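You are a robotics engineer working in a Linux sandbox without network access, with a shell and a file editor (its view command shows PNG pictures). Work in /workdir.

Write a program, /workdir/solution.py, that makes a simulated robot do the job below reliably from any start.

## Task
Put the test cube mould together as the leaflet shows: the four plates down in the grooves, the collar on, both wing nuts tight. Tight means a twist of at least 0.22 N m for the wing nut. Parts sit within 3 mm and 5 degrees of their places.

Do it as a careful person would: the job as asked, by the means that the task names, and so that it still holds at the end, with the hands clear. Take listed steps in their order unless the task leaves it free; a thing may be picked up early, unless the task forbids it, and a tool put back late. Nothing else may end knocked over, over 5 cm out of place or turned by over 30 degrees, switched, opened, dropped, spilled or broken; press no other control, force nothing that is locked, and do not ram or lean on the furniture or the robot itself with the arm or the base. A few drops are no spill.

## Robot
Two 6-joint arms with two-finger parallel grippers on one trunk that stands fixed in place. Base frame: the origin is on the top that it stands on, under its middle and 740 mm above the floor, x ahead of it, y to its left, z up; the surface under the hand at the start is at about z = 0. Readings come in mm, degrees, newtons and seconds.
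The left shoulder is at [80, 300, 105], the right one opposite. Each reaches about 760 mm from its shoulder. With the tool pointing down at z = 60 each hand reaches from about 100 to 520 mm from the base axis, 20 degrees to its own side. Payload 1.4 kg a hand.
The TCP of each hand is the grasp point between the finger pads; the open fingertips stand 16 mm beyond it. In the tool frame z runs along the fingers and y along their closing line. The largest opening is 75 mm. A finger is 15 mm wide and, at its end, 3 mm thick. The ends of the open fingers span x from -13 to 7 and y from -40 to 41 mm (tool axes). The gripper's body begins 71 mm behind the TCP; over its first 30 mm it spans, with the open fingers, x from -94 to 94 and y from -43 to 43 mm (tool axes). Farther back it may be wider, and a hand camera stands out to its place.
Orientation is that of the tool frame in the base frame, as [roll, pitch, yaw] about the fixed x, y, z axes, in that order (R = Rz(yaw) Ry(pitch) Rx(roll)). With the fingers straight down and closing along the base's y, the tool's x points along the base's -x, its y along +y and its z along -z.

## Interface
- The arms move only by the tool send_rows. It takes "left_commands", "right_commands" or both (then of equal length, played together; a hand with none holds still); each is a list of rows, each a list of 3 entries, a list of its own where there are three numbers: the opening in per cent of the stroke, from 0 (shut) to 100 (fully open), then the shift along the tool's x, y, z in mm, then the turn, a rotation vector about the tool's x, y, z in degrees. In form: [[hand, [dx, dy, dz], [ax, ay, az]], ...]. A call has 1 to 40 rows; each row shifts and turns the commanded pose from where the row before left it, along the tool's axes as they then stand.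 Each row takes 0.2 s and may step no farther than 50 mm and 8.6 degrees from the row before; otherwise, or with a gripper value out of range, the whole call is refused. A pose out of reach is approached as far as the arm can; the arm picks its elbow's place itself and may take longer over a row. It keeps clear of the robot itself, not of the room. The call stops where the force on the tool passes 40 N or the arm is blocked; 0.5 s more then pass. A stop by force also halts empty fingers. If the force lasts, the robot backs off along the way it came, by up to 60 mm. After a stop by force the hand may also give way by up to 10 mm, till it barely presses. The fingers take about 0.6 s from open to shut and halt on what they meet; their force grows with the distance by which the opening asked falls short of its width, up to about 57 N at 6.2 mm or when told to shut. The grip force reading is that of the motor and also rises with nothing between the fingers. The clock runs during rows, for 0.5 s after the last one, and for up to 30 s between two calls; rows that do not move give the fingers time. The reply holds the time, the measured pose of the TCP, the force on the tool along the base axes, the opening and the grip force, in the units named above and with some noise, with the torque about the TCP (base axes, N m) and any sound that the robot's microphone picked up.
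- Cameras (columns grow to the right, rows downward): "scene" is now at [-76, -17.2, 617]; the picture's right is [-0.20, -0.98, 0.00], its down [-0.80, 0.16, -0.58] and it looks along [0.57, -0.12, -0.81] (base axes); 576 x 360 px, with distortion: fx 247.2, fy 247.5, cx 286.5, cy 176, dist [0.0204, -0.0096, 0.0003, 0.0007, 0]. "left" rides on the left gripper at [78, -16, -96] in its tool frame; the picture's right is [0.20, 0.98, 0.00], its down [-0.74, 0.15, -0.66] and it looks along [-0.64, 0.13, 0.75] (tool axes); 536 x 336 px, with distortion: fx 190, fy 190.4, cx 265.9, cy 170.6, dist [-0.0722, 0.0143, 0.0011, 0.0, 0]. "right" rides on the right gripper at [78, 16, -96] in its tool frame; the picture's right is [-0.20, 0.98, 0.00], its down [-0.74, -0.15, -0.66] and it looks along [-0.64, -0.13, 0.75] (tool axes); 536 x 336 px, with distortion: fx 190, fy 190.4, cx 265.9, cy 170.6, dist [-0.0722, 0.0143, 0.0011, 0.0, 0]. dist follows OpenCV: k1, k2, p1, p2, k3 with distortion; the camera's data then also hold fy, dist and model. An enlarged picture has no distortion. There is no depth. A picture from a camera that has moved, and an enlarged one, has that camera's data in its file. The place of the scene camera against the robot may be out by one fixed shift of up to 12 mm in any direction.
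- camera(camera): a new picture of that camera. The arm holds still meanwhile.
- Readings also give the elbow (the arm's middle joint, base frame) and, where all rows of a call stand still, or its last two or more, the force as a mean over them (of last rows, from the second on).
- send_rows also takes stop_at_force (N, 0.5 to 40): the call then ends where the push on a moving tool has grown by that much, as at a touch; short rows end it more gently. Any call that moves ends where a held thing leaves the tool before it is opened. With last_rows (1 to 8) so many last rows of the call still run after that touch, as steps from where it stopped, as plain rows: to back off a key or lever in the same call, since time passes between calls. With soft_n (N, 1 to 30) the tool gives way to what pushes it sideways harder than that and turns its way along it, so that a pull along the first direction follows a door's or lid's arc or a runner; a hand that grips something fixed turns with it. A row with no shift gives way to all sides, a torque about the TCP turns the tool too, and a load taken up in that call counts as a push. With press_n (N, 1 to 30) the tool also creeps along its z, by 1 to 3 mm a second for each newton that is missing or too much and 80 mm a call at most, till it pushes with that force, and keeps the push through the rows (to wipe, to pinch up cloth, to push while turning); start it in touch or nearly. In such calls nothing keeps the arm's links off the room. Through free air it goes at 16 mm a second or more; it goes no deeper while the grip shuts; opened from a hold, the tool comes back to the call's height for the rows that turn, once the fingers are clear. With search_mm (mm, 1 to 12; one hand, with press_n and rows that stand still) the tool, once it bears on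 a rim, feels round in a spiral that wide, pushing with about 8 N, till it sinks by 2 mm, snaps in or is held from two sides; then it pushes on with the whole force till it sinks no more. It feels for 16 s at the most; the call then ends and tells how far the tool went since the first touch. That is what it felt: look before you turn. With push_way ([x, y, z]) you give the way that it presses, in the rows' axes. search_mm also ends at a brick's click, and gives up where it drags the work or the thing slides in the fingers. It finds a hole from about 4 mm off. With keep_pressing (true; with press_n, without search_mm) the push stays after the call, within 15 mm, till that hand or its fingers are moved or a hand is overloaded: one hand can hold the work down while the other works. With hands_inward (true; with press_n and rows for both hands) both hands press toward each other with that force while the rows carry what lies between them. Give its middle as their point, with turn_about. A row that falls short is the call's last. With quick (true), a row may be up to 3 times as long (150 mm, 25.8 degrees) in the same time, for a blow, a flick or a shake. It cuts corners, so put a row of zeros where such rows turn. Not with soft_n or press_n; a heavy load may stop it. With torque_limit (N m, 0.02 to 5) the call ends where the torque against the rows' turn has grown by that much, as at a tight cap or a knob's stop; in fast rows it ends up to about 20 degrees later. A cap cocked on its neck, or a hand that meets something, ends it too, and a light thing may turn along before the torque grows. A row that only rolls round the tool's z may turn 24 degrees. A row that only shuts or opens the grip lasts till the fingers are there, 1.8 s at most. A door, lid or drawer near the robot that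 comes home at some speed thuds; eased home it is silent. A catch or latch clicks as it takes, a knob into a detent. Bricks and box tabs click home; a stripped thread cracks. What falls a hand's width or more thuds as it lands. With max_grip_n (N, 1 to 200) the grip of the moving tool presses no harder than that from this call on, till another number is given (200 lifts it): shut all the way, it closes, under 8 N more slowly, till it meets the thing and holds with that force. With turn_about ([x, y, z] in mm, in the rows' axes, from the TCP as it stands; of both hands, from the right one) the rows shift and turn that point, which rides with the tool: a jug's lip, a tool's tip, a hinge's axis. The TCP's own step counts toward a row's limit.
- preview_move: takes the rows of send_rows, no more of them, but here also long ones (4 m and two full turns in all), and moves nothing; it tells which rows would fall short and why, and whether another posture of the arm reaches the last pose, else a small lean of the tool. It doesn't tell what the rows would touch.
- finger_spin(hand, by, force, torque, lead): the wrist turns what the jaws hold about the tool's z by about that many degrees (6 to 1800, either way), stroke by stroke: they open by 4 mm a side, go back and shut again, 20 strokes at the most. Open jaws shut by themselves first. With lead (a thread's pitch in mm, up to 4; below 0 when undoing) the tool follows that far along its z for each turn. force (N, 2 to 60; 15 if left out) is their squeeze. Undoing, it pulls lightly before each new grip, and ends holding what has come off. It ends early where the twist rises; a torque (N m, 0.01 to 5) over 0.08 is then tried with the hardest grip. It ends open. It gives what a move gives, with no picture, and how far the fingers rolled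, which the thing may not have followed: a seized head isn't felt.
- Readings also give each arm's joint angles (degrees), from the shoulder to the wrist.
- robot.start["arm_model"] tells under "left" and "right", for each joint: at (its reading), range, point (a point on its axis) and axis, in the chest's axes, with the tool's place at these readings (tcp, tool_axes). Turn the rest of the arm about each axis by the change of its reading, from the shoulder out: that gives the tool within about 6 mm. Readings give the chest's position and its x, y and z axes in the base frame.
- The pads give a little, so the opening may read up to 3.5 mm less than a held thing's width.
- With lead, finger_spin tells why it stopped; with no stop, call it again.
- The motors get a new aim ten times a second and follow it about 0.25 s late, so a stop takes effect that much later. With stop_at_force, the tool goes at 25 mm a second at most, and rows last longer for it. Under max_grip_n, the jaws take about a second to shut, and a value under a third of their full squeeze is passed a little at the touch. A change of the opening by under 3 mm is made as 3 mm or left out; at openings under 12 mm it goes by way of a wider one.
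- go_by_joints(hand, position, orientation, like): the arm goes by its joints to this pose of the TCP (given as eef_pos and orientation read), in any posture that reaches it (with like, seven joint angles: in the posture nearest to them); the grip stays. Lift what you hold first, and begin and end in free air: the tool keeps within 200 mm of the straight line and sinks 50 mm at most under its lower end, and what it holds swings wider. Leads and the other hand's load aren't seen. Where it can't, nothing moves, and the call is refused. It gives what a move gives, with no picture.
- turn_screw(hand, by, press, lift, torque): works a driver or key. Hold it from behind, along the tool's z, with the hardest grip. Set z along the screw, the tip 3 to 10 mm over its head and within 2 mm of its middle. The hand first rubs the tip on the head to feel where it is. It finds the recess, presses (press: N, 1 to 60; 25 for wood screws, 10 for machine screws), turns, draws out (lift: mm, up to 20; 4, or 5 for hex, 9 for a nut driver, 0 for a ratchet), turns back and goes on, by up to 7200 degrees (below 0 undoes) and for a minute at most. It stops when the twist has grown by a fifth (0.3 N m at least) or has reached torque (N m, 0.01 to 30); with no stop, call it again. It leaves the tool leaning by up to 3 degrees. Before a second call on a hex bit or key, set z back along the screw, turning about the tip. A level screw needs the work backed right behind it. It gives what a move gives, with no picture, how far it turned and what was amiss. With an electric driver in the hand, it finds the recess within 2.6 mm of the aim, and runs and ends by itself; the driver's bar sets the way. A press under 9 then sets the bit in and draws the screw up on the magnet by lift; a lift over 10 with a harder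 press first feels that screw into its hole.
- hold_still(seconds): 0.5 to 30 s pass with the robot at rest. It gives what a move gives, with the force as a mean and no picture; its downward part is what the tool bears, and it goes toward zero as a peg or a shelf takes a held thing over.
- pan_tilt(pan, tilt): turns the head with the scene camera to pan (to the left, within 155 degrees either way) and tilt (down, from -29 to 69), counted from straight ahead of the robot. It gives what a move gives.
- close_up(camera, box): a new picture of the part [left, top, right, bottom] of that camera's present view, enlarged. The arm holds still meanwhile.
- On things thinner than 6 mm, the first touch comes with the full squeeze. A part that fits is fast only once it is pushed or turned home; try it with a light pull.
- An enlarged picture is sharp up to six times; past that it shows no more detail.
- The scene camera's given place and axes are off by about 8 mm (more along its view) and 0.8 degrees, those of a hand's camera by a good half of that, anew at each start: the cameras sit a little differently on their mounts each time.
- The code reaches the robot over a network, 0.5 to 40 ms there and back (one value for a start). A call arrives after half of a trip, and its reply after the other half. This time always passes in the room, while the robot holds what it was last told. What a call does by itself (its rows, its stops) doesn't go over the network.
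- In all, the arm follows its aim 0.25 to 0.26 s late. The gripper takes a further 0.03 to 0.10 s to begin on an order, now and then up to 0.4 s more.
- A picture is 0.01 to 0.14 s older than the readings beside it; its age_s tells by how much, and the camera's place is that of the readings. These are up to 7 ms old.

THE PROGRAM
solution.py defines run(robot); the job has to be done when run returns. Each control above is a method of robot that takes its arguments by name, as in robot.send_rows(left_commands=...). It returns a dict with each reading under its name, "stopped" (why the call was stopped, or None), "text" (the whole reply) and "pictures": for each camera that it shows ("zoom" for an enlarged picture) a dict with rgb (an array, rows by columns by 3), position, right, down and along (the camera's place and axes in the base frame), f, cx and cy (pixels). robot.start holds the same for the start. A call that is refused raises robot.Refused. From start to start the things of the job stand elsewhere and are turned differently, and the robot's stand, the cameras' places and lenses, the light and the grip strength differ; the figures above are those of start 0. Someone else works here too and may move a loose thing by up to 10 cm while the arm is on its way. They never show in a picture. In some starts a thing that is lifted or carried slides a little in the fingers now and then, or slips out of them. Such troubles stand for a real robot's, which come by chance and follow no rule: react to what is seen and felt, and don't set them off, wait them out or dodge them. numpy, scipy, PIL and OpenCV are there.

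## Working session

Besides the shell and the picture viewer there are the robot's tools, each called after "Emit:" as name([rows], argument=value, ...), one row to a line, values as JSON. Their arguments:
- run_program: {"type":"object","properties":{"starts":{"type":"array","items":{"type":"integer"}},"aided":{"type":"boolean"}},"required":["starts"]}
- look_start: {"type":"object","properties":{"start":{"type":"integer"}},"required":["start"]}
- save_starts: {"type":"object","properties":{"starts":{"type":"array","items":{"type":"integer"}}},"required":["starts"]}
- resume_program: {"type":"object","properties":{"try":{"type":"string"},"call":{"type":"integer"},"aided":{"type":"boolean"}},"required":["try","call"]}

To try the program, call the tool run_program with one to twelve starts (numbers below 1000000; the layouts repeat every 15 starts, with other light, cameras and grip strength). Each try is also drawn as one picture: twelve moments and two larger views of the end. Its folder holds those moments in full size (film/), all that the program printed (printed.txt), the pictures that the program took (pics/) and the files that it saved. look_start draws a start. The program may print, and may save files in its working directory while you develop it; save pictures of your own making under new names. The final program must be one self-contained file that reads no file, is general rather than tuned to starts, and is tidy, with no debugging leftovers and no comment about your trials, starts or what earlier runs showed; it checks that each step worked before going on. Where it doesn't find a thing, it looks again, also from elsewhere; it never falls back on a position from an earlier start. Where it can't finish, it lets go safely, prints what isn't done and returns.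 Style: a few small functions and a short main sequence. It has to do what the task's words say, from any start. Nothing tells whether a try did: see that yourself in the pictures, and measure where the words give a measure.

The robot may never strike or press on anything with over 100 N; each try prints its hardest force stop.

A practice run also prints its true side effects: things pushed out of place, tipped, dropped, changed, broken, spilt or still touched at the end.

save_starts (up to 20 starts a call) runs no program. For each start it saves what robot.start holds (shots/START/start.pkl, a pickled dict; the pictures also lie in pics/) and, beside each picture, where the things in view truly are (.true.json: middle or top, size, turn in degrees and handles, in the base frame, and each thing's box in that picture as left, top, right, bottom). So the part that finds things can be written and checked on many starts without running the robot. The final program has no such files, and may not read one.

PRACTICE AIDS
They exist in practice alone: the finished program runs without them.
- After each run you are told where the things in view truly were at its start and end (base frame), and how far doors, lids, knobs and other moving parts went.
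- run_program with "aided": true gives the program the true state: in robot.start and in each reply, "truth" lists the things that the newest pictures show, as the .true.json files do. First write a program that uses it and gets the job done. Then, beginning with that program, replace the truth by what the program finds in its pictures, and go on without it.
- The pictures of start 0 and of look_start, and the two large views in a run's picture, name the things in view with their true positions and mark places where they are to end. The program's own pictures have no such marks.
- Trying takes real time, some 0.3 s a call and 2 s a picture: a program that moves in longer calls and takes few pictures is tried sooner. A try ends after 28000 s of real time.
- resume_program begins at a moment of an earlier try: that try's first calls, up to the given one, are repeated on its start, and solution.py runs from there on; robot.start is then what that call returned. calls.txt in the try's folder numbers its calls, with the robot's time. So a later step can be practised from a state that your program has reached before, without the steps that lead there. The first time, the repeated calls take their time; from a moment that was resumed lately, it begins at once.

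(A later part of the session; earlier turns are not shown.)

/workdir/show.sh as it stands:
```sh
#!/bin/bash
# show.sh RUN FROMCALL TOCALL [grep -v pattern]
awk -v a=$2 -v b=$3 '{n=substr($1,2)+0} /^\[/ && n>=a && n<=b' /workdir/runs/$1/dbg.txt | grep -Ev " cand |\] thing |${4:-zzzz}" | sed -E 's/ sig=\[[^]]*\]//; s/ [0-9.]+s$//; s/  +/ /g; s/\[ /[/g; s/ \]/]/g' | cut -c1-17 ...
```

View /workdir/runs/036_start86/film.png

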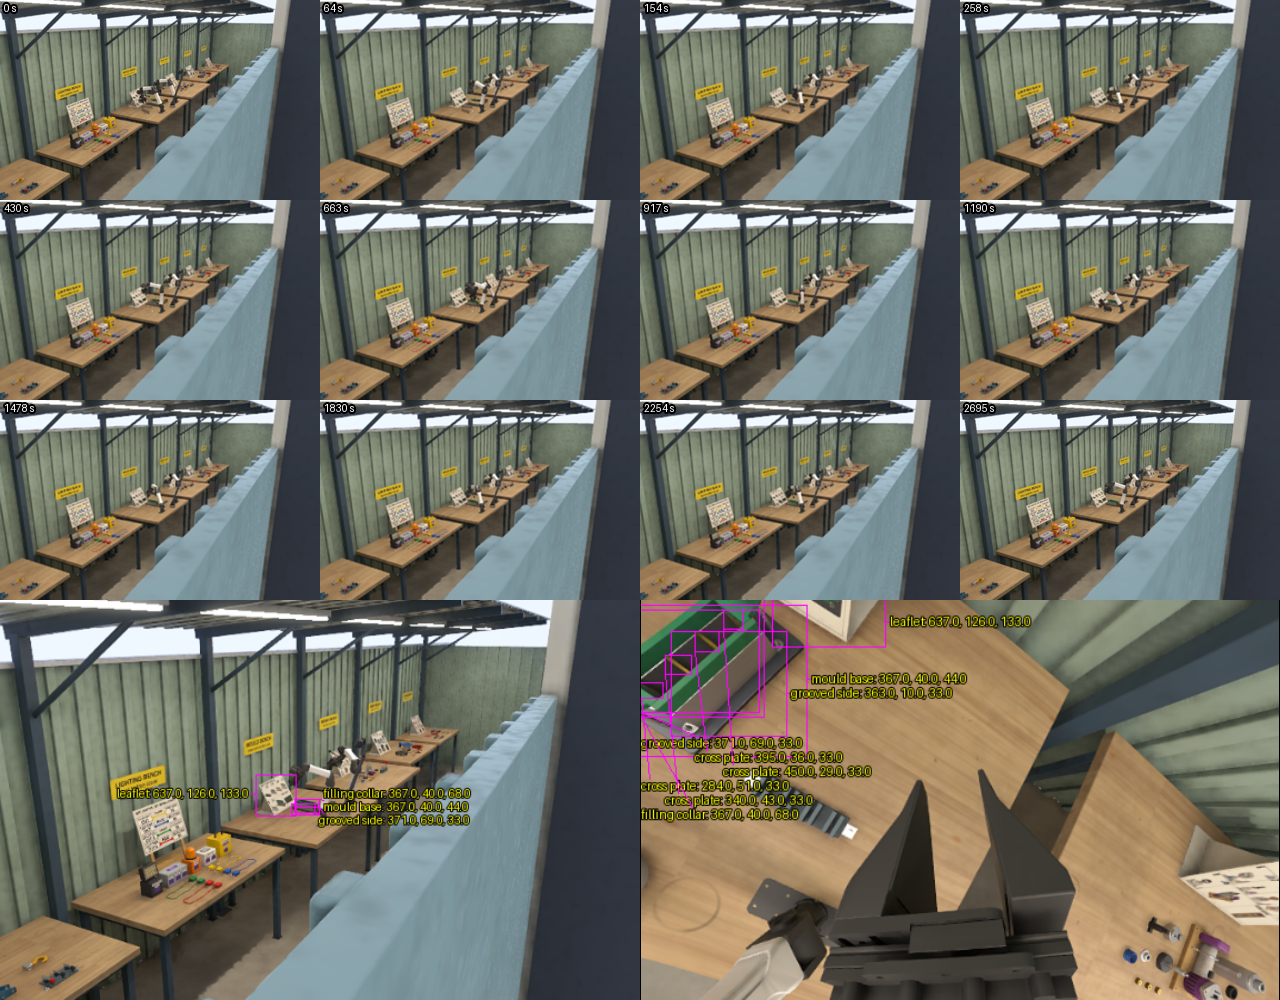

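```bash
cd /workdir && ./show.sh 036_start106 312 335 'fit#.*collar|zzz' | cut -c1-170 | head -34; echo; ./show.sh 036_start128 108 124 'fit#|line ' | cut -c1-170 | head -24; echo; ./show.sh 036_start92 108 124 'fit#.*jaws' | cut -c1-170 | head -30
```

```text
[312 t815] WORK plate to 44 False z=[-2.2 -1.7] first=[-9.1 -0. -2.2 -0.2 2.4 0.5] last=[-9.1 -0.3 -1.7 -0.3 2.4 0.8]
[313 t815] fit#123 plate sc=0.75 su=1 (263.5,252.7,57.0|0.6,2.5,84.2) d=[-0.2 -0. 0.1 0.3 0.3 -0.1]
[313 t815] fit#124 plate sc=0.76 su=2 (263.5,251.0,56.3|0.2,4.8,84.0) d=[-0.2 -0.7 -0.7 -2.2 0.2 -0.3]
[313 t815] fit#125 plate sc=0.79 su=1 (263.5,249.5,55.6|0.2,4.4,83.9) d=[-0.2 -2.4 -1.4 -1.7 0.2 -0.4]
[313 t815] held moved [-0.1 -0.1 0. 0.3 0.2 -0.1] w 5.6
[313 t815] fit#126 mould sc=0.69 su=5 (348.6,251.4,-1.4|0.0,0.4,-6.9) d=[1.5 -0.1 -1.2 0.1 0.1 -0.5]
[313 t815] SIGHT [-8.9 1. 49.9 0.2 2.5 1.1] ekf [-8.1 -0.5 48.8 0.3 2.4 0.6]
[313 t815] DEPTH [-8.8 1. 50. 0.2 2.5 1.1]
[315 t820] line left {'stop_at_force': 25} miss [8.1 0.6 -2.1 0.7 -1.6 -0.4] F=[1.7 0.5 -2.7] w=5.6 
[316 t821] line left {'stop_at_force': 25} miss [5. 2.3 -3.9 0.1 -1.5 -0.2] F=[3.8 0. 2.8] w=5.6 
[317 t823] line left miss [-2.5 0.8 1.9 -0.2 0.5 0.] F=[-3.4 -1.1 -3.2] w=5.6 
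[317 t823] settle left (264.8,264.0,116.0|178.2,39.1,81.6) miss [-2.5 0.8 1.9 -0.2 0.5 0.]
[318 t823] fit#127 plate sc=0.74 su=0 (260.8,261.2,67.0|0.8,0.6,83.5) d=[0. -0. -0.1 -0.2 0. 0.1]
[318 t823] fit#128 plate sc=0.79 su=3 (260.8,259.0,66.1|0.4,2.8,83.2) d=[-0.1 -1.2 -1. -2.5 -0.2 -0.2]
[318 t823] fit#129 plate sc=0.81 su=1 (260.8,257.7,65.0|0.4,2.3,83.2) d=[-0. -2.7 -2.1 -2. -0.2 -0.3]
[318 t823] held moved [0.1 0. 0. -0.1 -0.2 -0.] w 5.6
[318 t823] fit#130 mould sc=0.70 su=1 (346.6,250.9,-0.4|-0.1,0.5,-6.6) d=[-0.3 -0.5 -0.2 -0.1 0.2 -0.2]
[318 t823] SIGHT [0.3 3. 58.7 0.3 0.5 0.1] ekf [0.1 3.2 58.8 0.5 0.6 -0.1]
[319 t825] line left miss [-0.5 -1. -1.5 -0.2 0.1 0.3] F=[2. -0.2 0.] w=5.6 
[320 t826] line left miss [-1.1 0.7 -1.4 -0.1 0.6 0.5] F=[-3.6 -1.5 -2.8] w=5.6 
[320 t826] settle left (264.3,259.4,117.9|178.9,28.0,81.9) miss [-1.1 0.7 -1.4 -0.1 0.6 0.5]
[321 t828] STOPPED send_rows stopped in row 4 (left hand): the force on the tool changed by as much as was asked; the commanded pose now lies on the row's line, as far al
[321 t828] line left {'stop_at_force': 25} miss [-2.2 0.2 7.2 0. -0.2 0.2] F=[-2.3 1.4 0.6] w=5.6 stopped in row 4 (left hand): the force on the tool changed by as much a
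[321 t828] TROUBLE the left hand met something
[321 t828] PRINT Once more: the left hand met something
[321 t828] PLAN 6.4 insert left (-84.0,0.0,8.0|0.0,0.0,90.0)
[322 t831] swing left n=1 to [-10.8 -14.5 114.4 87.4 50.8 -113.5] miss [0.5 -0.4 -0.7 0.4 0.8 1.3]
[323 t831] fit#131 mould sc=0.69 su=7 (348.0,252.1,0.3|-0.1,0.2,-6.3) d=[0.8 0.7 0.5 -0.1 -0.1 0.1]
[324 t833] swing left n=1 to [-9.2 -10. 116.4 85.1 52.6 -111.1] miss [0.3 0.4 0.2 -0.8 -0.5 0.8]
[325 t833] fit#132 mould sc=0.67 su=7 (346.8,250.7,-0.7|-0.3,0.5,-6.5) d=[-0.2 -0.6 -0.5 -0.2 0.2 -0.1]
[326 t833] fit#133 plate sc=0.75 su=0 (266.5,259.2,70.0|-0.0,0.2,83.9) d=[0.1 0. 0.1 0.2 -0.2 -0.]
[326 t833] fit#134 plate sc=0.77 su=3 (266.4,257.0,69.5|-0.4,3.1,83.6) d=[-0. -0.9 -0.5 -2.7 -0.3 -0.3]
[326 t833] fit#135 plate sc=0.80 su=1 (266.5,256.1,68.3|-0.4,1.9,83.5) d=[0. -2.4 -1.7 -1.5 -0.4 -0.3]
[326 t833] held moved [-0.1 0. -0. -0.1 0.3 0.1] w 5.6

[108 t316] notch 1.60
[108 t316] HOME side
[108 t316] PLAN 0.0 pick left side(-78.9,180.5,0.3|-0.1,0.0,79.2) g6
[109 t318] grip left 31 -> 30.9 force 0.0
[111 t330] swing left n=2 to [140.7 -20.8 120.6 80.2 90. 39.9] miss [-0.2 -0.1 -0.6 0.6 -1.7 -0.1]
[112 t330] notch 1.60
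[113 t334] swing left n=1 to [132.3 -10.6 124.6 66. 90. 31.6] miss [0.1 -0.1 0. 0.1 -0.2 0.2]
[114 t334] notch 1.20
[115 t335] settle left (-79.6,180.7,70.8|-180.0,0.0,79.4) miss [-0.8 -0. -0. 0.1 0. 0.1]
[116 t337] settle left (-79.6,180.7,41.8|-180.0,0.0,79.4) miss [-0.4 0. 0.4 0.1 0. -0.]
[117 t339] grip left 0 -> 8.8 force 53.9
[119 t341] held moved [0.4 0.2 -0.3 0.8 -0.1 -0.1] w 8.8
[119 t341] PLAN 1.3 insert left (0.0,29.5,8.0|0.0,0.0,180.0)
[119 t341] TROUBLE the left arm finds no free way
[119 t341] PRINT Once more: the left arm finds no free way
[119 t341] PLAN 5.3 insert left (0.0,29.5,8.0|0.0,0.0,180.0)
[121 t372] swing left n=3 to [18.7 0.2 109.3 71.3 89.8 93.4] miss [-0.1 -0. 0.2 0.1 1.1 -0.]
[123 t378] swing left n=3 to [4.1 2.1 113.2 65.6 90. 78.8] miss [0. -0.2 0. -0.2 0.8 0.1]

[108 t240] swing left n=1 to [-2.7 -23.9 136.4 34.7 30.3 51.6] miss [0.1 -0.2 -0.2 0.6 0.1 0.4]
[110 t240] fit#42 base sc=0.68 su=4 (280.5,8.1,3.2|0.2,-0.1,-34.2) d=[3. -0.7 3. 0.1 -0.4 0.3]
[111 t240] VERDICT#43 at [305.5 91.7 12.] merit 0.59 score 0.73 (312.3,70.5,8.4|-4.2,3.0,-0.5) mid [313.7 72.4 33.4]
[111 t240] hunt gives 
[111 t240] PLAN 2.3 pick right side(312.3,70.5,8.4|-4.2,3.0,-0.5) g1
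[112 t269] swing left n=1 to [-35. -15. 85. 80. 57. 103.] miss [0.1 0.4 -0.2 -0.1 -0.1 -0.2]
[113 t270] grip right 31 -> 31.1 force 0.1
[115 t281] swing right n=1 to [61. 39.8 46.3 89.6 100.7 60.7] miss [-0.3 1.2 -2.4 1.3 -0.2 -0.7]
[116 t281] fit#44 side sc=0.74 su=2 (314.2,68.7,7.4|-5.3,3.7,-1.0) d=[2.2 -1.4 -1.1 -1.1 0.7 -0.5]
[116 t281] notch 1.60
[116 t281] TROUBLE the right arm cannot reach that far
[116 t281] PRINT Once more: the right arm cannot reach that far
[117 t283] swing right n=1 to [60.4 32.1 42.2 89.2 99.8 60.4] miss [-0.2 1.8 -3.3 1.6 -0.2 -0.1]
[117 t283] PLAN 3.1 pick left side(313.6,69.7,8.3|-5.1,3.6,-0.9) g1
[120 t296] swing right n=1 to [-35. -15. 85. 80. 57. 103.] miss [-0.2 -0. -0. 0.4 0. -0.3]
[121 t297] grip left 31 -> 31.1 force 0.0
[122 t305] swing left n=1 to [43.6 3.7 97.3 68.7 92.7 43.1] miss [-0.1 0.2 -0. 0.3 -0.1 0.2]
[123 t305] fit#45 side sc=0.76 su=4 (313.5,70.1,8.2|-4.8,3.4,-0.5) d=[-0.2 0.2 -0.1 0.4 -0.2 0.4]
[123 t305] notch 1.60
[124 t308] swing left n=1 to [37.6 12.7 98.4 58.5 91.9 37.5] miss [-0.2 -0.4 0.3 -0.2 -0.2 -0.2]
```

```bash
cd /workdir && for d in runs/036_start*; do echo "== $d"; grep "SCREW.*step 2 " $d/dbg.txt | sed -E 's/.*SCREW (\w)\w+ \(([-0-9]+)[^,]*,([-0-9]+)[^|]*\|[^)]*\) want ([0-9]+)[^ ]* step 2 -> ([-0-9.]+) (\w)\w+ twist \[[^,]*, [^,]*, ([^]]*)\] -> \[[^,]*, [^,]*, ([^]]*)\] dz [^ ]* w ([0-9.]+).*/\1@\2:\5\6 \7>\8 w\9 |/' | tr '\n' ' '; echo; done
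```

```text
== runs/036_start100
l@168:59.2F 0.05>0.09 w14.8 | l@381:59.5F -0.03>0.14 w14.8 | l@168:56.9T 0.02>0.02 w37.8 | l@381:41.8T -0.01>-0.17 w14.8 | l@381:23.4T 0.04>0.07 w14.8 | l@168:2.8T 0.09>-0.06 w37.8 | 
== runs/036_start105
r@339:59.7F 0.03>0.08 w14.6 | l@290:59.2F 0.04>0.22 w14.6 | r@339:57.9F 0.05>0.4 w14.8 | l@290:44.1T 0.07>-0.04 w14.8 | r@339:22.4T 0.05>0.12 w14.8 | l@290:22.7T 0.08>0.06 w14.8 | r@339:21.2T 0.05>0.01 w14.8 | 
== runs/036_start106
l@227:59.1F -0.04>0.09 w14.8 | l@465:59.3F 0.05>0.19 w14.8 | l@227:56.1T -0.01>0.02 w14.8 | l@465:51.8T -0.04>-0.09 w14.8 | l@227:20.7T -0.03>0.1 w14.8 | l@465:24.4T -0.06>0.04 w14.8 | l@227:19.5T 0.04>0.04 w14.8 | 
== runs/036_start128
l@379:59.8F 0.08>0.07 w14.7 | l@314:59.3F 0.08>0.13 w14.7 | l@314:52.1T -0.04>0.08 w14.8 | l@379:43.3T 0.01>0.06 w14.8 | l@379:21.8T -0.1>-0.02 w14.8 | l@314:21.5T 0.02>0.05 w14.8 | 
== runs/036_start35
l@264:59.9F 0.01>0.1 w14.7 | l@273:60.3F -0.06>0.09 w14.7 | l@265:58.8F 0.02>0.18 w14.5 | l@273:58.8F -0.03>0.36 w14.8 | l@265:30.0T 0.03>-0.04 w14.8 | l@273:27.9T -0.01>-0.11 w14.8 | l@273:19.7T -0.03>0.02 w14.8 | l@264:19.9T -0.04>-0.04 w14.8 | l@273:22.9T 0.05>-0.11 w14.8 | r@265:23.0T -0.05>-0.04 w14.8 | 
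== runs/036_start72
r@350:59.3F 0.04>0.1 w14.7 | r@113:59.2F 0.1>0.15 w14.7 | r@350:44.8T -0.1>-0.01 w14.8 | r@113:48.3T -0.04>0.1 w14.8 | r@350:20.4T -0.05>0.07 w14.8 | r@113:21.5T -0.07>-0.02 w14.8 | 
== runs/036_start81
r@287:59.6F -0.09>0.08 w14.6 | r@395:59.7F 0.03>0.18 w14.6 | l@287:48.4T -0.07>0.01 w14.8 | r@395:48.7T 0.06>-0.01 w14.8 | l@287:23.2T 0.03>0.06 w14.8 | r@395:20.5T 0.03>0.1 w14.8 | r@395:21.1T 0.02>0.02 w14.8 | r@394:21.8T 0.02>0.08 w14.8 | r@394:20.3T -0.07>0.05 w14.8 | 
== runs/036_start82
r@481:59.7F 0.05>0.1 w14.7 | r@271:59.2F -0.05>0.1 w14.6 | r@481:60.1F -0.05>0.13 w37.8 | r@271:42.2T 0.04>-0.11 w14.7 | r@481:32.4T 0.0>-0.21 w37.8 | r@271:20.8T 0.02>-0.13 w14.7 | r@481:38.3T 0.06>-0.02 w14.7 | 
== runs/036_start86
l@481:59.6F -0.06>0.14 w14.7 | l@242:59.4F -0.08>0.11 w14.7 | l@481:60.0F -0.02>0.14 w37.8 | l@242:50.3T -0.08>0.01 w14.7 | r@481:58.6F -0.01>0.27 w14.7 | l@481:35.2T -0.03>0.03 w14.7 | l@242:19.4T -0.01>0.08 w14.7 | l@481:30.2T -0.01>0.07 w14.7 | 
== runs/036_start92
r@377:59.8F 0.03>0.06 w14.7 | l@180:60.1F -0.02>0.06 w14.7 | r@377:57.9F 0.02>0.37 w14.7 | l@179:57.3T 0.1>0.17 w14.7 | r@376:29.8T 0.04>-0.05 w14.7 | l@179:24.3T 0.11>0.13 w14.7 | l@377:26.3T -0.03>0.08 w14.7 | 
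== runs/036_start93
l@156:59.3F -0.04>0.09 w14.6 | l@201:58.9F -0.02>0.14 w14.6 | l@156:49.2T -0.01>-0.11 w14.8 | l@201:48.4T 0.0>0.07 w14.8 | l@201:20.3T -0.01>0.06 w14.8 | l@156:20.4T -0.06>0.03 w14.8 | r@156:20.5T -0.03>0.08 w14.8 | r@156:20.5T -0.04>0.05 w14.8 | 
== runs/036_start94
l@204:60.6F 0.02>0.09 w14.6 | r@225:59.3F 0.03>0.12 w14.6 | l@204:58.3F 0.0>0.44 w14.8 | r@225:47.6T 0.05>-0.16 w14.8 | l@204:22.9T -0.04>0.0 w14.8 | r@225:20.8T 0.08>0.01 w14.8 | l@204:21.6T 0.03>0.04 w14.8 | 
```

```bash
cd /workdir && cat src/p1_geometry.py src/p2_shapes.py
```

```text
"""Puts the test cube mould together: sides, cross plates, collar, wing nuts.

The hand cameras find every part by fitting its known shape to the edges in close-ups. Each
sighting also refines the arms' calibration. Lengths are in mm, angles in degrees, and poses
are 4 x 4 matrices in the base frame unless their name says otherwise.
"""
from collections import Counter
from contextlib import suppress
from copy import copy
from functools import cached_property, lru_cache
from itertools import product

import cv2
import numpy as np
from scipy.optimize import linear_sum_assignment
from scipy.sparse.csgraph import dijkstra
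from scipy.spatial import Delaunay
from scipy.spatial.distance import cdist
from scipy.spatial.transform import Rotation


class Trouble(Exception):
    """A step did not work out."""


# ---------------------------------------------------------------- geometry

def pose(position=(0, 0, 0), rotation=np.eye(3)):
    T = np.eye(4)
    T[:3, :3], T[:3, 3] = rotation, position
    return T


def shift(x=0, y=0, z=0):
    return pose((x, y, z))


def turn(x=0, y=0, z=0):
    """The pose turned by a rotation vector."""
    return pose(rotation=cv2.Rodrigues(np.radians([x, y, z], dtype=float))[0])


def rotvec(T):
    return np.degrees(Rotation.from_matrix(T[:3, :3]).as_rotvec())


def apply(T, points):
    return np.asarray(points, float) @ np.swapaxes(T[..., :3, :3], -1, -2) + (T[..., None, :3, 3] if T.ndim > 2 else T[:3, 3])


def nudge(T, step, about):
    """T shifted by step[:3] and turned by step[3:] about a point."""
    return pose(about + step[:3]) @ turn(*step[3:]) @ pose(-about) @ T


def difference(A, B, about):
    """The step with which nudge takes B to A."""
    D = A @ inv(B)
    return np.r_[apply(D, about) - about, rotvec(D)]


def aligned(T, way, goal, about):
    """T turned about a point by the least turn that takes one direction to another."""
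    across = np.cross(way, goal)
    return nudge(T, np.r_[0, 0, 0, unit(across) * np.degrees(np.arctan2(norm(across), np.dot(way, goal)))], about)


def levelled(T, about):
    """T turned about a point so that its steepest axis stands exactly upright."""
    axis = T[:3, np.abs(T[2, :3]).argmax()]
    return aligned(T, axis, (0, 0, np.sign(axis[2])), about)


def drawn_back(T, by):
    """One tool pose or many, moved upward by so much, but not along the line on which the fingers close."""
    closing, T = T[..., :3, 1], T.copy()
    T[..., :3, 3] += np.asarray(by)[..., None] * unit((0, 0, 1) - closing * closing[..., 2:])
    return T


def poses(positions, rotations):
    T = np.tile(np.eye(4), (len(rotations), 1, 1))
    T[:, :3, :3], T[:, :3, 3] = rotations.as_matrix(), positions
    return T


def shifts(steps):
    return np.eye(4) + np.pad(steps[..., None], ((0, 0), (0, 1), (3, 0)))


def facing_anywhere(chance, count):
    return Rotation.from_euler('z', chance.uniform(0, 2 * np.pi, (count, 1)))


def spread_of(sigmas, T=np.eye(4)):
    """The covariance of a step whose six parts have these uncertainties along the axes of T."""
    axes = np.kron(np.eye(2), T[:3, :3])
    return axes @ np.diag(np.square(sigmas)) @ axes.T


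def spread_along(way):
    """The covariance of a shift that is uncertain by this vector alone."""
    return np.pad(np.outer(way, way), (0, 3))


def unit(v):
    return v / (norm(v, axis=-1, keepdims=True) + 1e-12)


inv, norm = np.linalg.inv, np.linalg.norm


# ---------------------------------------------------------------- kinematics

MIRROR = {'left': 1, 'right': -1}
LOW = np.array([-148., -88, 2, -88, 2, -118])
HIGH = np.array([173., 118, 175, 88, 178, 118])
JOINT_AXIS = (2, 1, 1, 1, 0, 2)
JOINT_ZERO = np.array([0, 0, 90, 90, 90, 0])
JOINT_PLACE = ((0, 0, 0), (20, 0, 0), (0, 0, 264), (245, 0, 60), (0, 0, -73.9), (0, 0, 0))
TOOL = shift(-44, 0, -166.35) @ turn(y=180)


def joint_signs(hand):
    s = MIRROR[hand]
    return np.array([-s, 1, 1, 1, s, s])


def links(hand, q, height=0):
    """The frames of the six links and of the tool, for one posture or many."""
    angles = np.radians((q - JOINT_ZERO) * joint_signs(hand))
    frames = [shift(60, 300 * MIRROR[hand], 105 + height)]
    for j, axis in enumerate(JOINT_AXIS):
        T = np.tile(pose(JOINT_PLACE[j]), q.shape[:-1] + (1, 1))
        a, b = (axis + 1) % 3, (axis + 2) % 3
        T[..., a, a] = T[..., b, b] = np.cos(angles[..., j])
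        T[..., b, a], T[..., a, b] = np.sin(angles[..., j]), -np.sin(angles[..., j])
        frames.append(frames[-1] @ T)
    return frames[1:] + [frames[-1] @ TOOL]


def forward(hand, q):
    return links(hand, q)[-1]


def inverse(hand, T):
    """The posture for one tool pose or many; NaN where it is too far off."""
    W = shift(-60, -300 * MIRROR[hand], -105) @ T @ inv(TOOL)
    swing = np.arctan2(W[..., 1, 3], W[..., 0, 3])
    c, s = np.cos(swing)[..., None], np.sin(swing)[..., None]
    ahead, across = c * W[..., 0, :] + s * W[..., 1, :], c * W[..., 1, :] - s * W[..., 0, :]
    pitch = np.arctan2(ahead[..., 2], W[..., 2, 2])
    r, z = ahead[..., 3] - 20 + 73.9 * np.sin(pitch), W[..., 2, 3] + 73.9 * np.cos(pitch)
    upper, fore = 264, np.hypot(245, 60)
    with np.errstate(invalid='ignore'):
        bend = np.arccos((r**2 + z**2 - upper**2 - fore**2) / (2 * upper * fore))
    shoulder = np.arctan2(r, z) - np.arctan2(fore * np.sin(bend), upper + fore * np.cos(bend))
    elbow = bend - np.arctan2(245, 60)
    roll, spin = -np.arcsin(np.clip(across[..., 2], -1, 1)), np.arctan2(across[..., 0], across[..., 1])
    angles = np.stack([swing, shoulder, elbow, pitch - shoulder - elbow, roll, spin], -1)
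    return np.degrees(angles) * joint_signs(hand) + JOINT_ZERO


# ---------------------------------------------------------------- shapes

def arc(x, y, r, start=0, end=345, count=24):
    a = np.radians(np.linspace(start, end, count))
    return np.c_[x + r * np.cos(a), y + r * np.sin(a)]


def level(outline, z):
    return np.c_[outline, np.full(len(outline), float(z))]


def prism(outline, bottom, top, top_outline=None):
    return np.array([level(outline, bottom), level(outline if top_outline is None else top_outline, top)])


def rectangle(x0, x1, y0, y1):
    return np.array([(x0, y0), (x1, y0), (x1, y1), (x0, y1)], float)


def block(x0, x1, y0, y1, z0, z1):
    return prism(rectangle(x0, x1, y0, y1), z0, z1)


def both(solids, axis=0):
    """The solids and their mirror images."""
    return solids + [s * np.where(np.arange(3) == axis, -1, 1) for s in solids]


class Shape:
    """A union of convex prisms, with points spread along its edges and along the rims of its holes."""

    def __init__(self, solids, rims=(), spacing=2.):
        self.solids, self.rims = list(solids), list(rims)
        planes, edges = [], []
        for lo, hi in solids:
            lo2, hi2, middle = np.roll(lo, -1, 0), np.roll(hi, -1, 0), (lo + hi).mean(0) / 2
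            at = np.r_[(lo + lo2 + hi + hi2) / 4, [lo.mean(0), hi.mean(0)]]
            n = unit(np.r_[np.cross(hi2 - lo, hi - lo2), [np.cross(lo, lo2).sum(0), np.cross(hi, hi2).sum(0)]])
            n *= np.sign(((at - middle) * n).sum(1))[:, None]
            planes.append(np.c_[n, -(n * at).sum(1)])
            walls = n[:-2]
            edges += [(lo, lo2, walls, n[-2]), (hi, hi2, walls, n[-1]), (lo, hi, walls, np.roll(walls, 1, 0))]
        for rim in rims:
            up = unit(np.cross(rim, np.roll(rim, -1, 0)).sum(0))
            edges.append((rim, np.roll(rim, -1, 0), up, up))
        self.first = np.cumsum([0] + [len(p) for p in planes[:-1]])
        self.planes = np.concatenate(planes).astype(np.float32)
        a, b, n1, n2 = np.concatenate([np.broadcast_arrays(*e) for e in edges], 1)
        counts = np.ceil(norm(b - a, axis=1) / spacing).astype(int)
        a, b, n1, n2 = (np.repeat(v, counts, 0) for v in (a, b, n1, n2))
        P = a + (b - a) * np.concatenate([(np.arange(c) + .5) / c for c in counts])[:, None]
        sharp = ((n1 * n2).sum(1) < .75) | (n1 == n2).all(1)
        flush = self.contains(P + .2 * (n1 - n2)) != self.contains(P + .2 * (n2 - n1))
        real = ~(sharp & flush) & ~self.contains(P + .2 * (n1 + n2))
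        self.points, self.tangents = P[real], ((b - a) / np.repeat(counts, counts)[:, None])[real]
        self.normals, self.sharp = np.array([n1[real], n2[real]]), sharp[real]
        self.edge = np.repeat(np.arange(len(counts)), counts)[real]
        self.corners = np.concatenate([s.reshape(-1, 3) for s in solids])
        self.middle = (self.corners.min(0) + self.corners.max(0)) / 2

    def sample(self, count):
        return self.points[::len(self.points) // count + 1]

    @cached_property
    def skin(self):
        """Points spread over its faces, and the faces' normals."""
        points = np.random.default_rng(0).uniform(self.corners.min(0) - 1, self.corners.max(0) + 1, (5000, 3))
        heights = self.heights(points)
        off = np.maximum.reduceat(heights, self.first, 1).min(1)
        k = np.flatnonzero((off > 0) & (off < 1))[:150]
        normals = self.planes[np.argmax(heights[k] == off[k, None], 1), :3]
        return points[k] - normals * off[k, None], normals

    def lowest(self, T):
        return apply(T, self.corners)[..., 2].min(-1)

    def heights(self, points):
        return np.float32(points) @ self.planes[:, :3].T + self.planes[:, 3]

    def contains(self, points):
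        return (np.maximum.reduceat(self.heights(points), self.first, 1) < 0).any(1)

    def hides(self, points, eye, margin=-.05):
        """Which of the points the shape, grown by margin, hides from the eye (all in its own frame)."""
        near, far = self.heights(points) - margin, self.heights(eye) - margin
        cross = near / (near - far + 1e-9)
        enter, leave = np.where(near > 0, np.where(far > 0, 2, cross), 0), np.where(far > 0, cross, 1)
        return (np.maximum.reduceat(enter, self.first, 1) < np.minimum.reduceat(leave, self.first, 1)).any(1)

    def visible(self, eye):
        """The indices of the edge points that show from the eye."""
        a, b = ((eye - self.points) * self.normals).sum(2) > 0
        k = np.flatnonzero((self.sharp & (a | b)) | (a != b))
        return k[~self.hides(self.points[k], eye)]


def joined(placed):
    """One shape out of (shape, pose) pairs."""
    return Shape([apply(T, s) for shape, T in placed for s in shape.solids],
                 [apply(T, r) for shape, T in placed for r in shape.rims])


FLOOR, WALL_TOP, COLLAR_TOP, STUD_TOP, PIN_TOP = 8, 58, 78, 87, 25
STUD_X, PIN_X, PIN_Y, GROOVES = 120, 103, 29.5, (-84, -28, 28, 84)


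def base_shape():
    corners = ((1, 1), (-1, 1), (-1, -1), (1, -1))
    outline = np.concatenate([arc(129 * a, 47.2 * b, 8.6, 90 * k, 90 * k + 90, 5) for k, (a, b) in enumerate(corners)])
    pins = both([prism(arc(PIN_X, PIN_Y, 2.9), FLOOR, PIN_TOP - .4, arc(PIN_X, PIN_Y, 1.8))], 1)
    return Shape([prism(outline, 1.8, FLOOR)] + both(pins + [prism(arc(STUD_X, 0, 3.8), FLOOR, STUD_TOP)]))


def side_shape():
    """Stands along x with its grooves toward +y."""
    ends = [-94] + [x + d for x in GROOVES for d in (-3.3, 3.3)] + [94]
    lands = [block(a, b, 1.5, 4.5, .4, 49.8) for a, b in zip(ends[::2], ends[1::2])]
    eye = prism(np.r_[[(93.7, -9.5)], arc(PIN_X, 0, 9.5, -90, 90, 9), [(93.7, 9.5)]], .4, 8)
    return Shape([block(-94, 94, -4.5, 1.5, .4, 49.8)] + lands + both([eye]),
                 [level(arc(x, 0, 3.55), 8) for x in (-PIN_X, PIN_X)], 1.5)


def collar_shape():
    ear = prism(np.r_[[(94, -20.3)], arc(STUD_X, 0, 12.9, -68, 68, 9), [(94, 20.3)]], 12.8, 19.7)
    return Shape(both([block(-94, 94, 25, 33.8, .8, 19.7)], 1) + both([block(81.3, 94, -25, 25, .8, 19.7), ear]),
                 [level(arc(x, 0, 4.35), 19.7) for x in (-STUD_X, STUD_X)])


def nut_shape():
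    """Stands on its hub with the wings along x."""
    wing = [(6.7, 1.7), (14.1, 4.7), (19.5, 13.5), (19.5, 20.6), (16, 23.7), (10.9, 22.6), (6.7, 11.5)]
    return Shape([prism(arc(0, 0, 8), 0, 10.7, arc(0, 0, 7.5))] + both([prism(wing, -1.3, 1.3)[..., [0, 2, 1]]]),
                 [level(arc(0, 0, 5.2), 10.7), level(arc(0, 0, 5.2), 0)[::-1]], .8)


def finger_solids(opening):
    """Both fingers in the tool frame, in three sections from the tips back."""
    cuts = [level(rectangle(back, 7.1, opening / 2 + gap, opening / 2 + gap + thick), z) for z, back, gap, thick in
            ((16, -4.5, -.1, 3), (-10.9, -28.8, .75, 6.9), (-35, -50, 2.3, 15.2), (-66, -94, 3, 33))]
    return both([np.array(pair) for pair in zip(cuts, cuts[1:])], 1)


@lru_cache(None)
def hand_shape(opening):
    return Shape(finger_solids(opening) + [block(-94, 6, -50, 50, -100, -62)], spacing=99)


PLATE_SHAPE = Shape([block(-27.4, 27.4, -2.9, 2.9, 5, 49.9),
                     prism(rectangle(-26.8, 26.8, -2.3, 2.3), .1, 5, rectangle(-27.4, 27.4, -2.9, 2.9))], spacing=1)
POSTS = Shape(base_shape().solids[1:], spacing=99)
RACK_SLOTS = [shift(x, 0, 4) @ turn(z=90) for x in (-66, -22, 22, 66)]
RACK_BODY = Shape([block(-85, 85, -22, 22, 0, 3.8)] + both([block(85, 106.5, -11.5, 11.5, 0, 1)] + [
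    block(x, x + 7, -22, 22, 3.8, 17.6) for x in (10.4, 26.6, 54.4, 70.6)]))
LEAFLET_SHAPE = Shape([prism([(-96, 0), (-95, 0), (55, 264), (54, 265)], -210, 210)[..., [2, 0, 1]]], spacing=8)
UPPER_ARM = Shape([block(-40, 40, -45, 45, -60, 290)], spacing=99)
FOREARM = Shape([block(-30, 290, -45, 45, -30, 100)], spacing=99)
TRUNK = Shape([prism(arc(0, 0, 55), 0, 70), prism(arc(0, 0, 28), 60, 640, arc(-130, 0, 28))]
              + both([block(20, 100, 195, 405, 0, 5), prism(arc(60, 300, 48), 0, 140)], 1), spacing=99)
```

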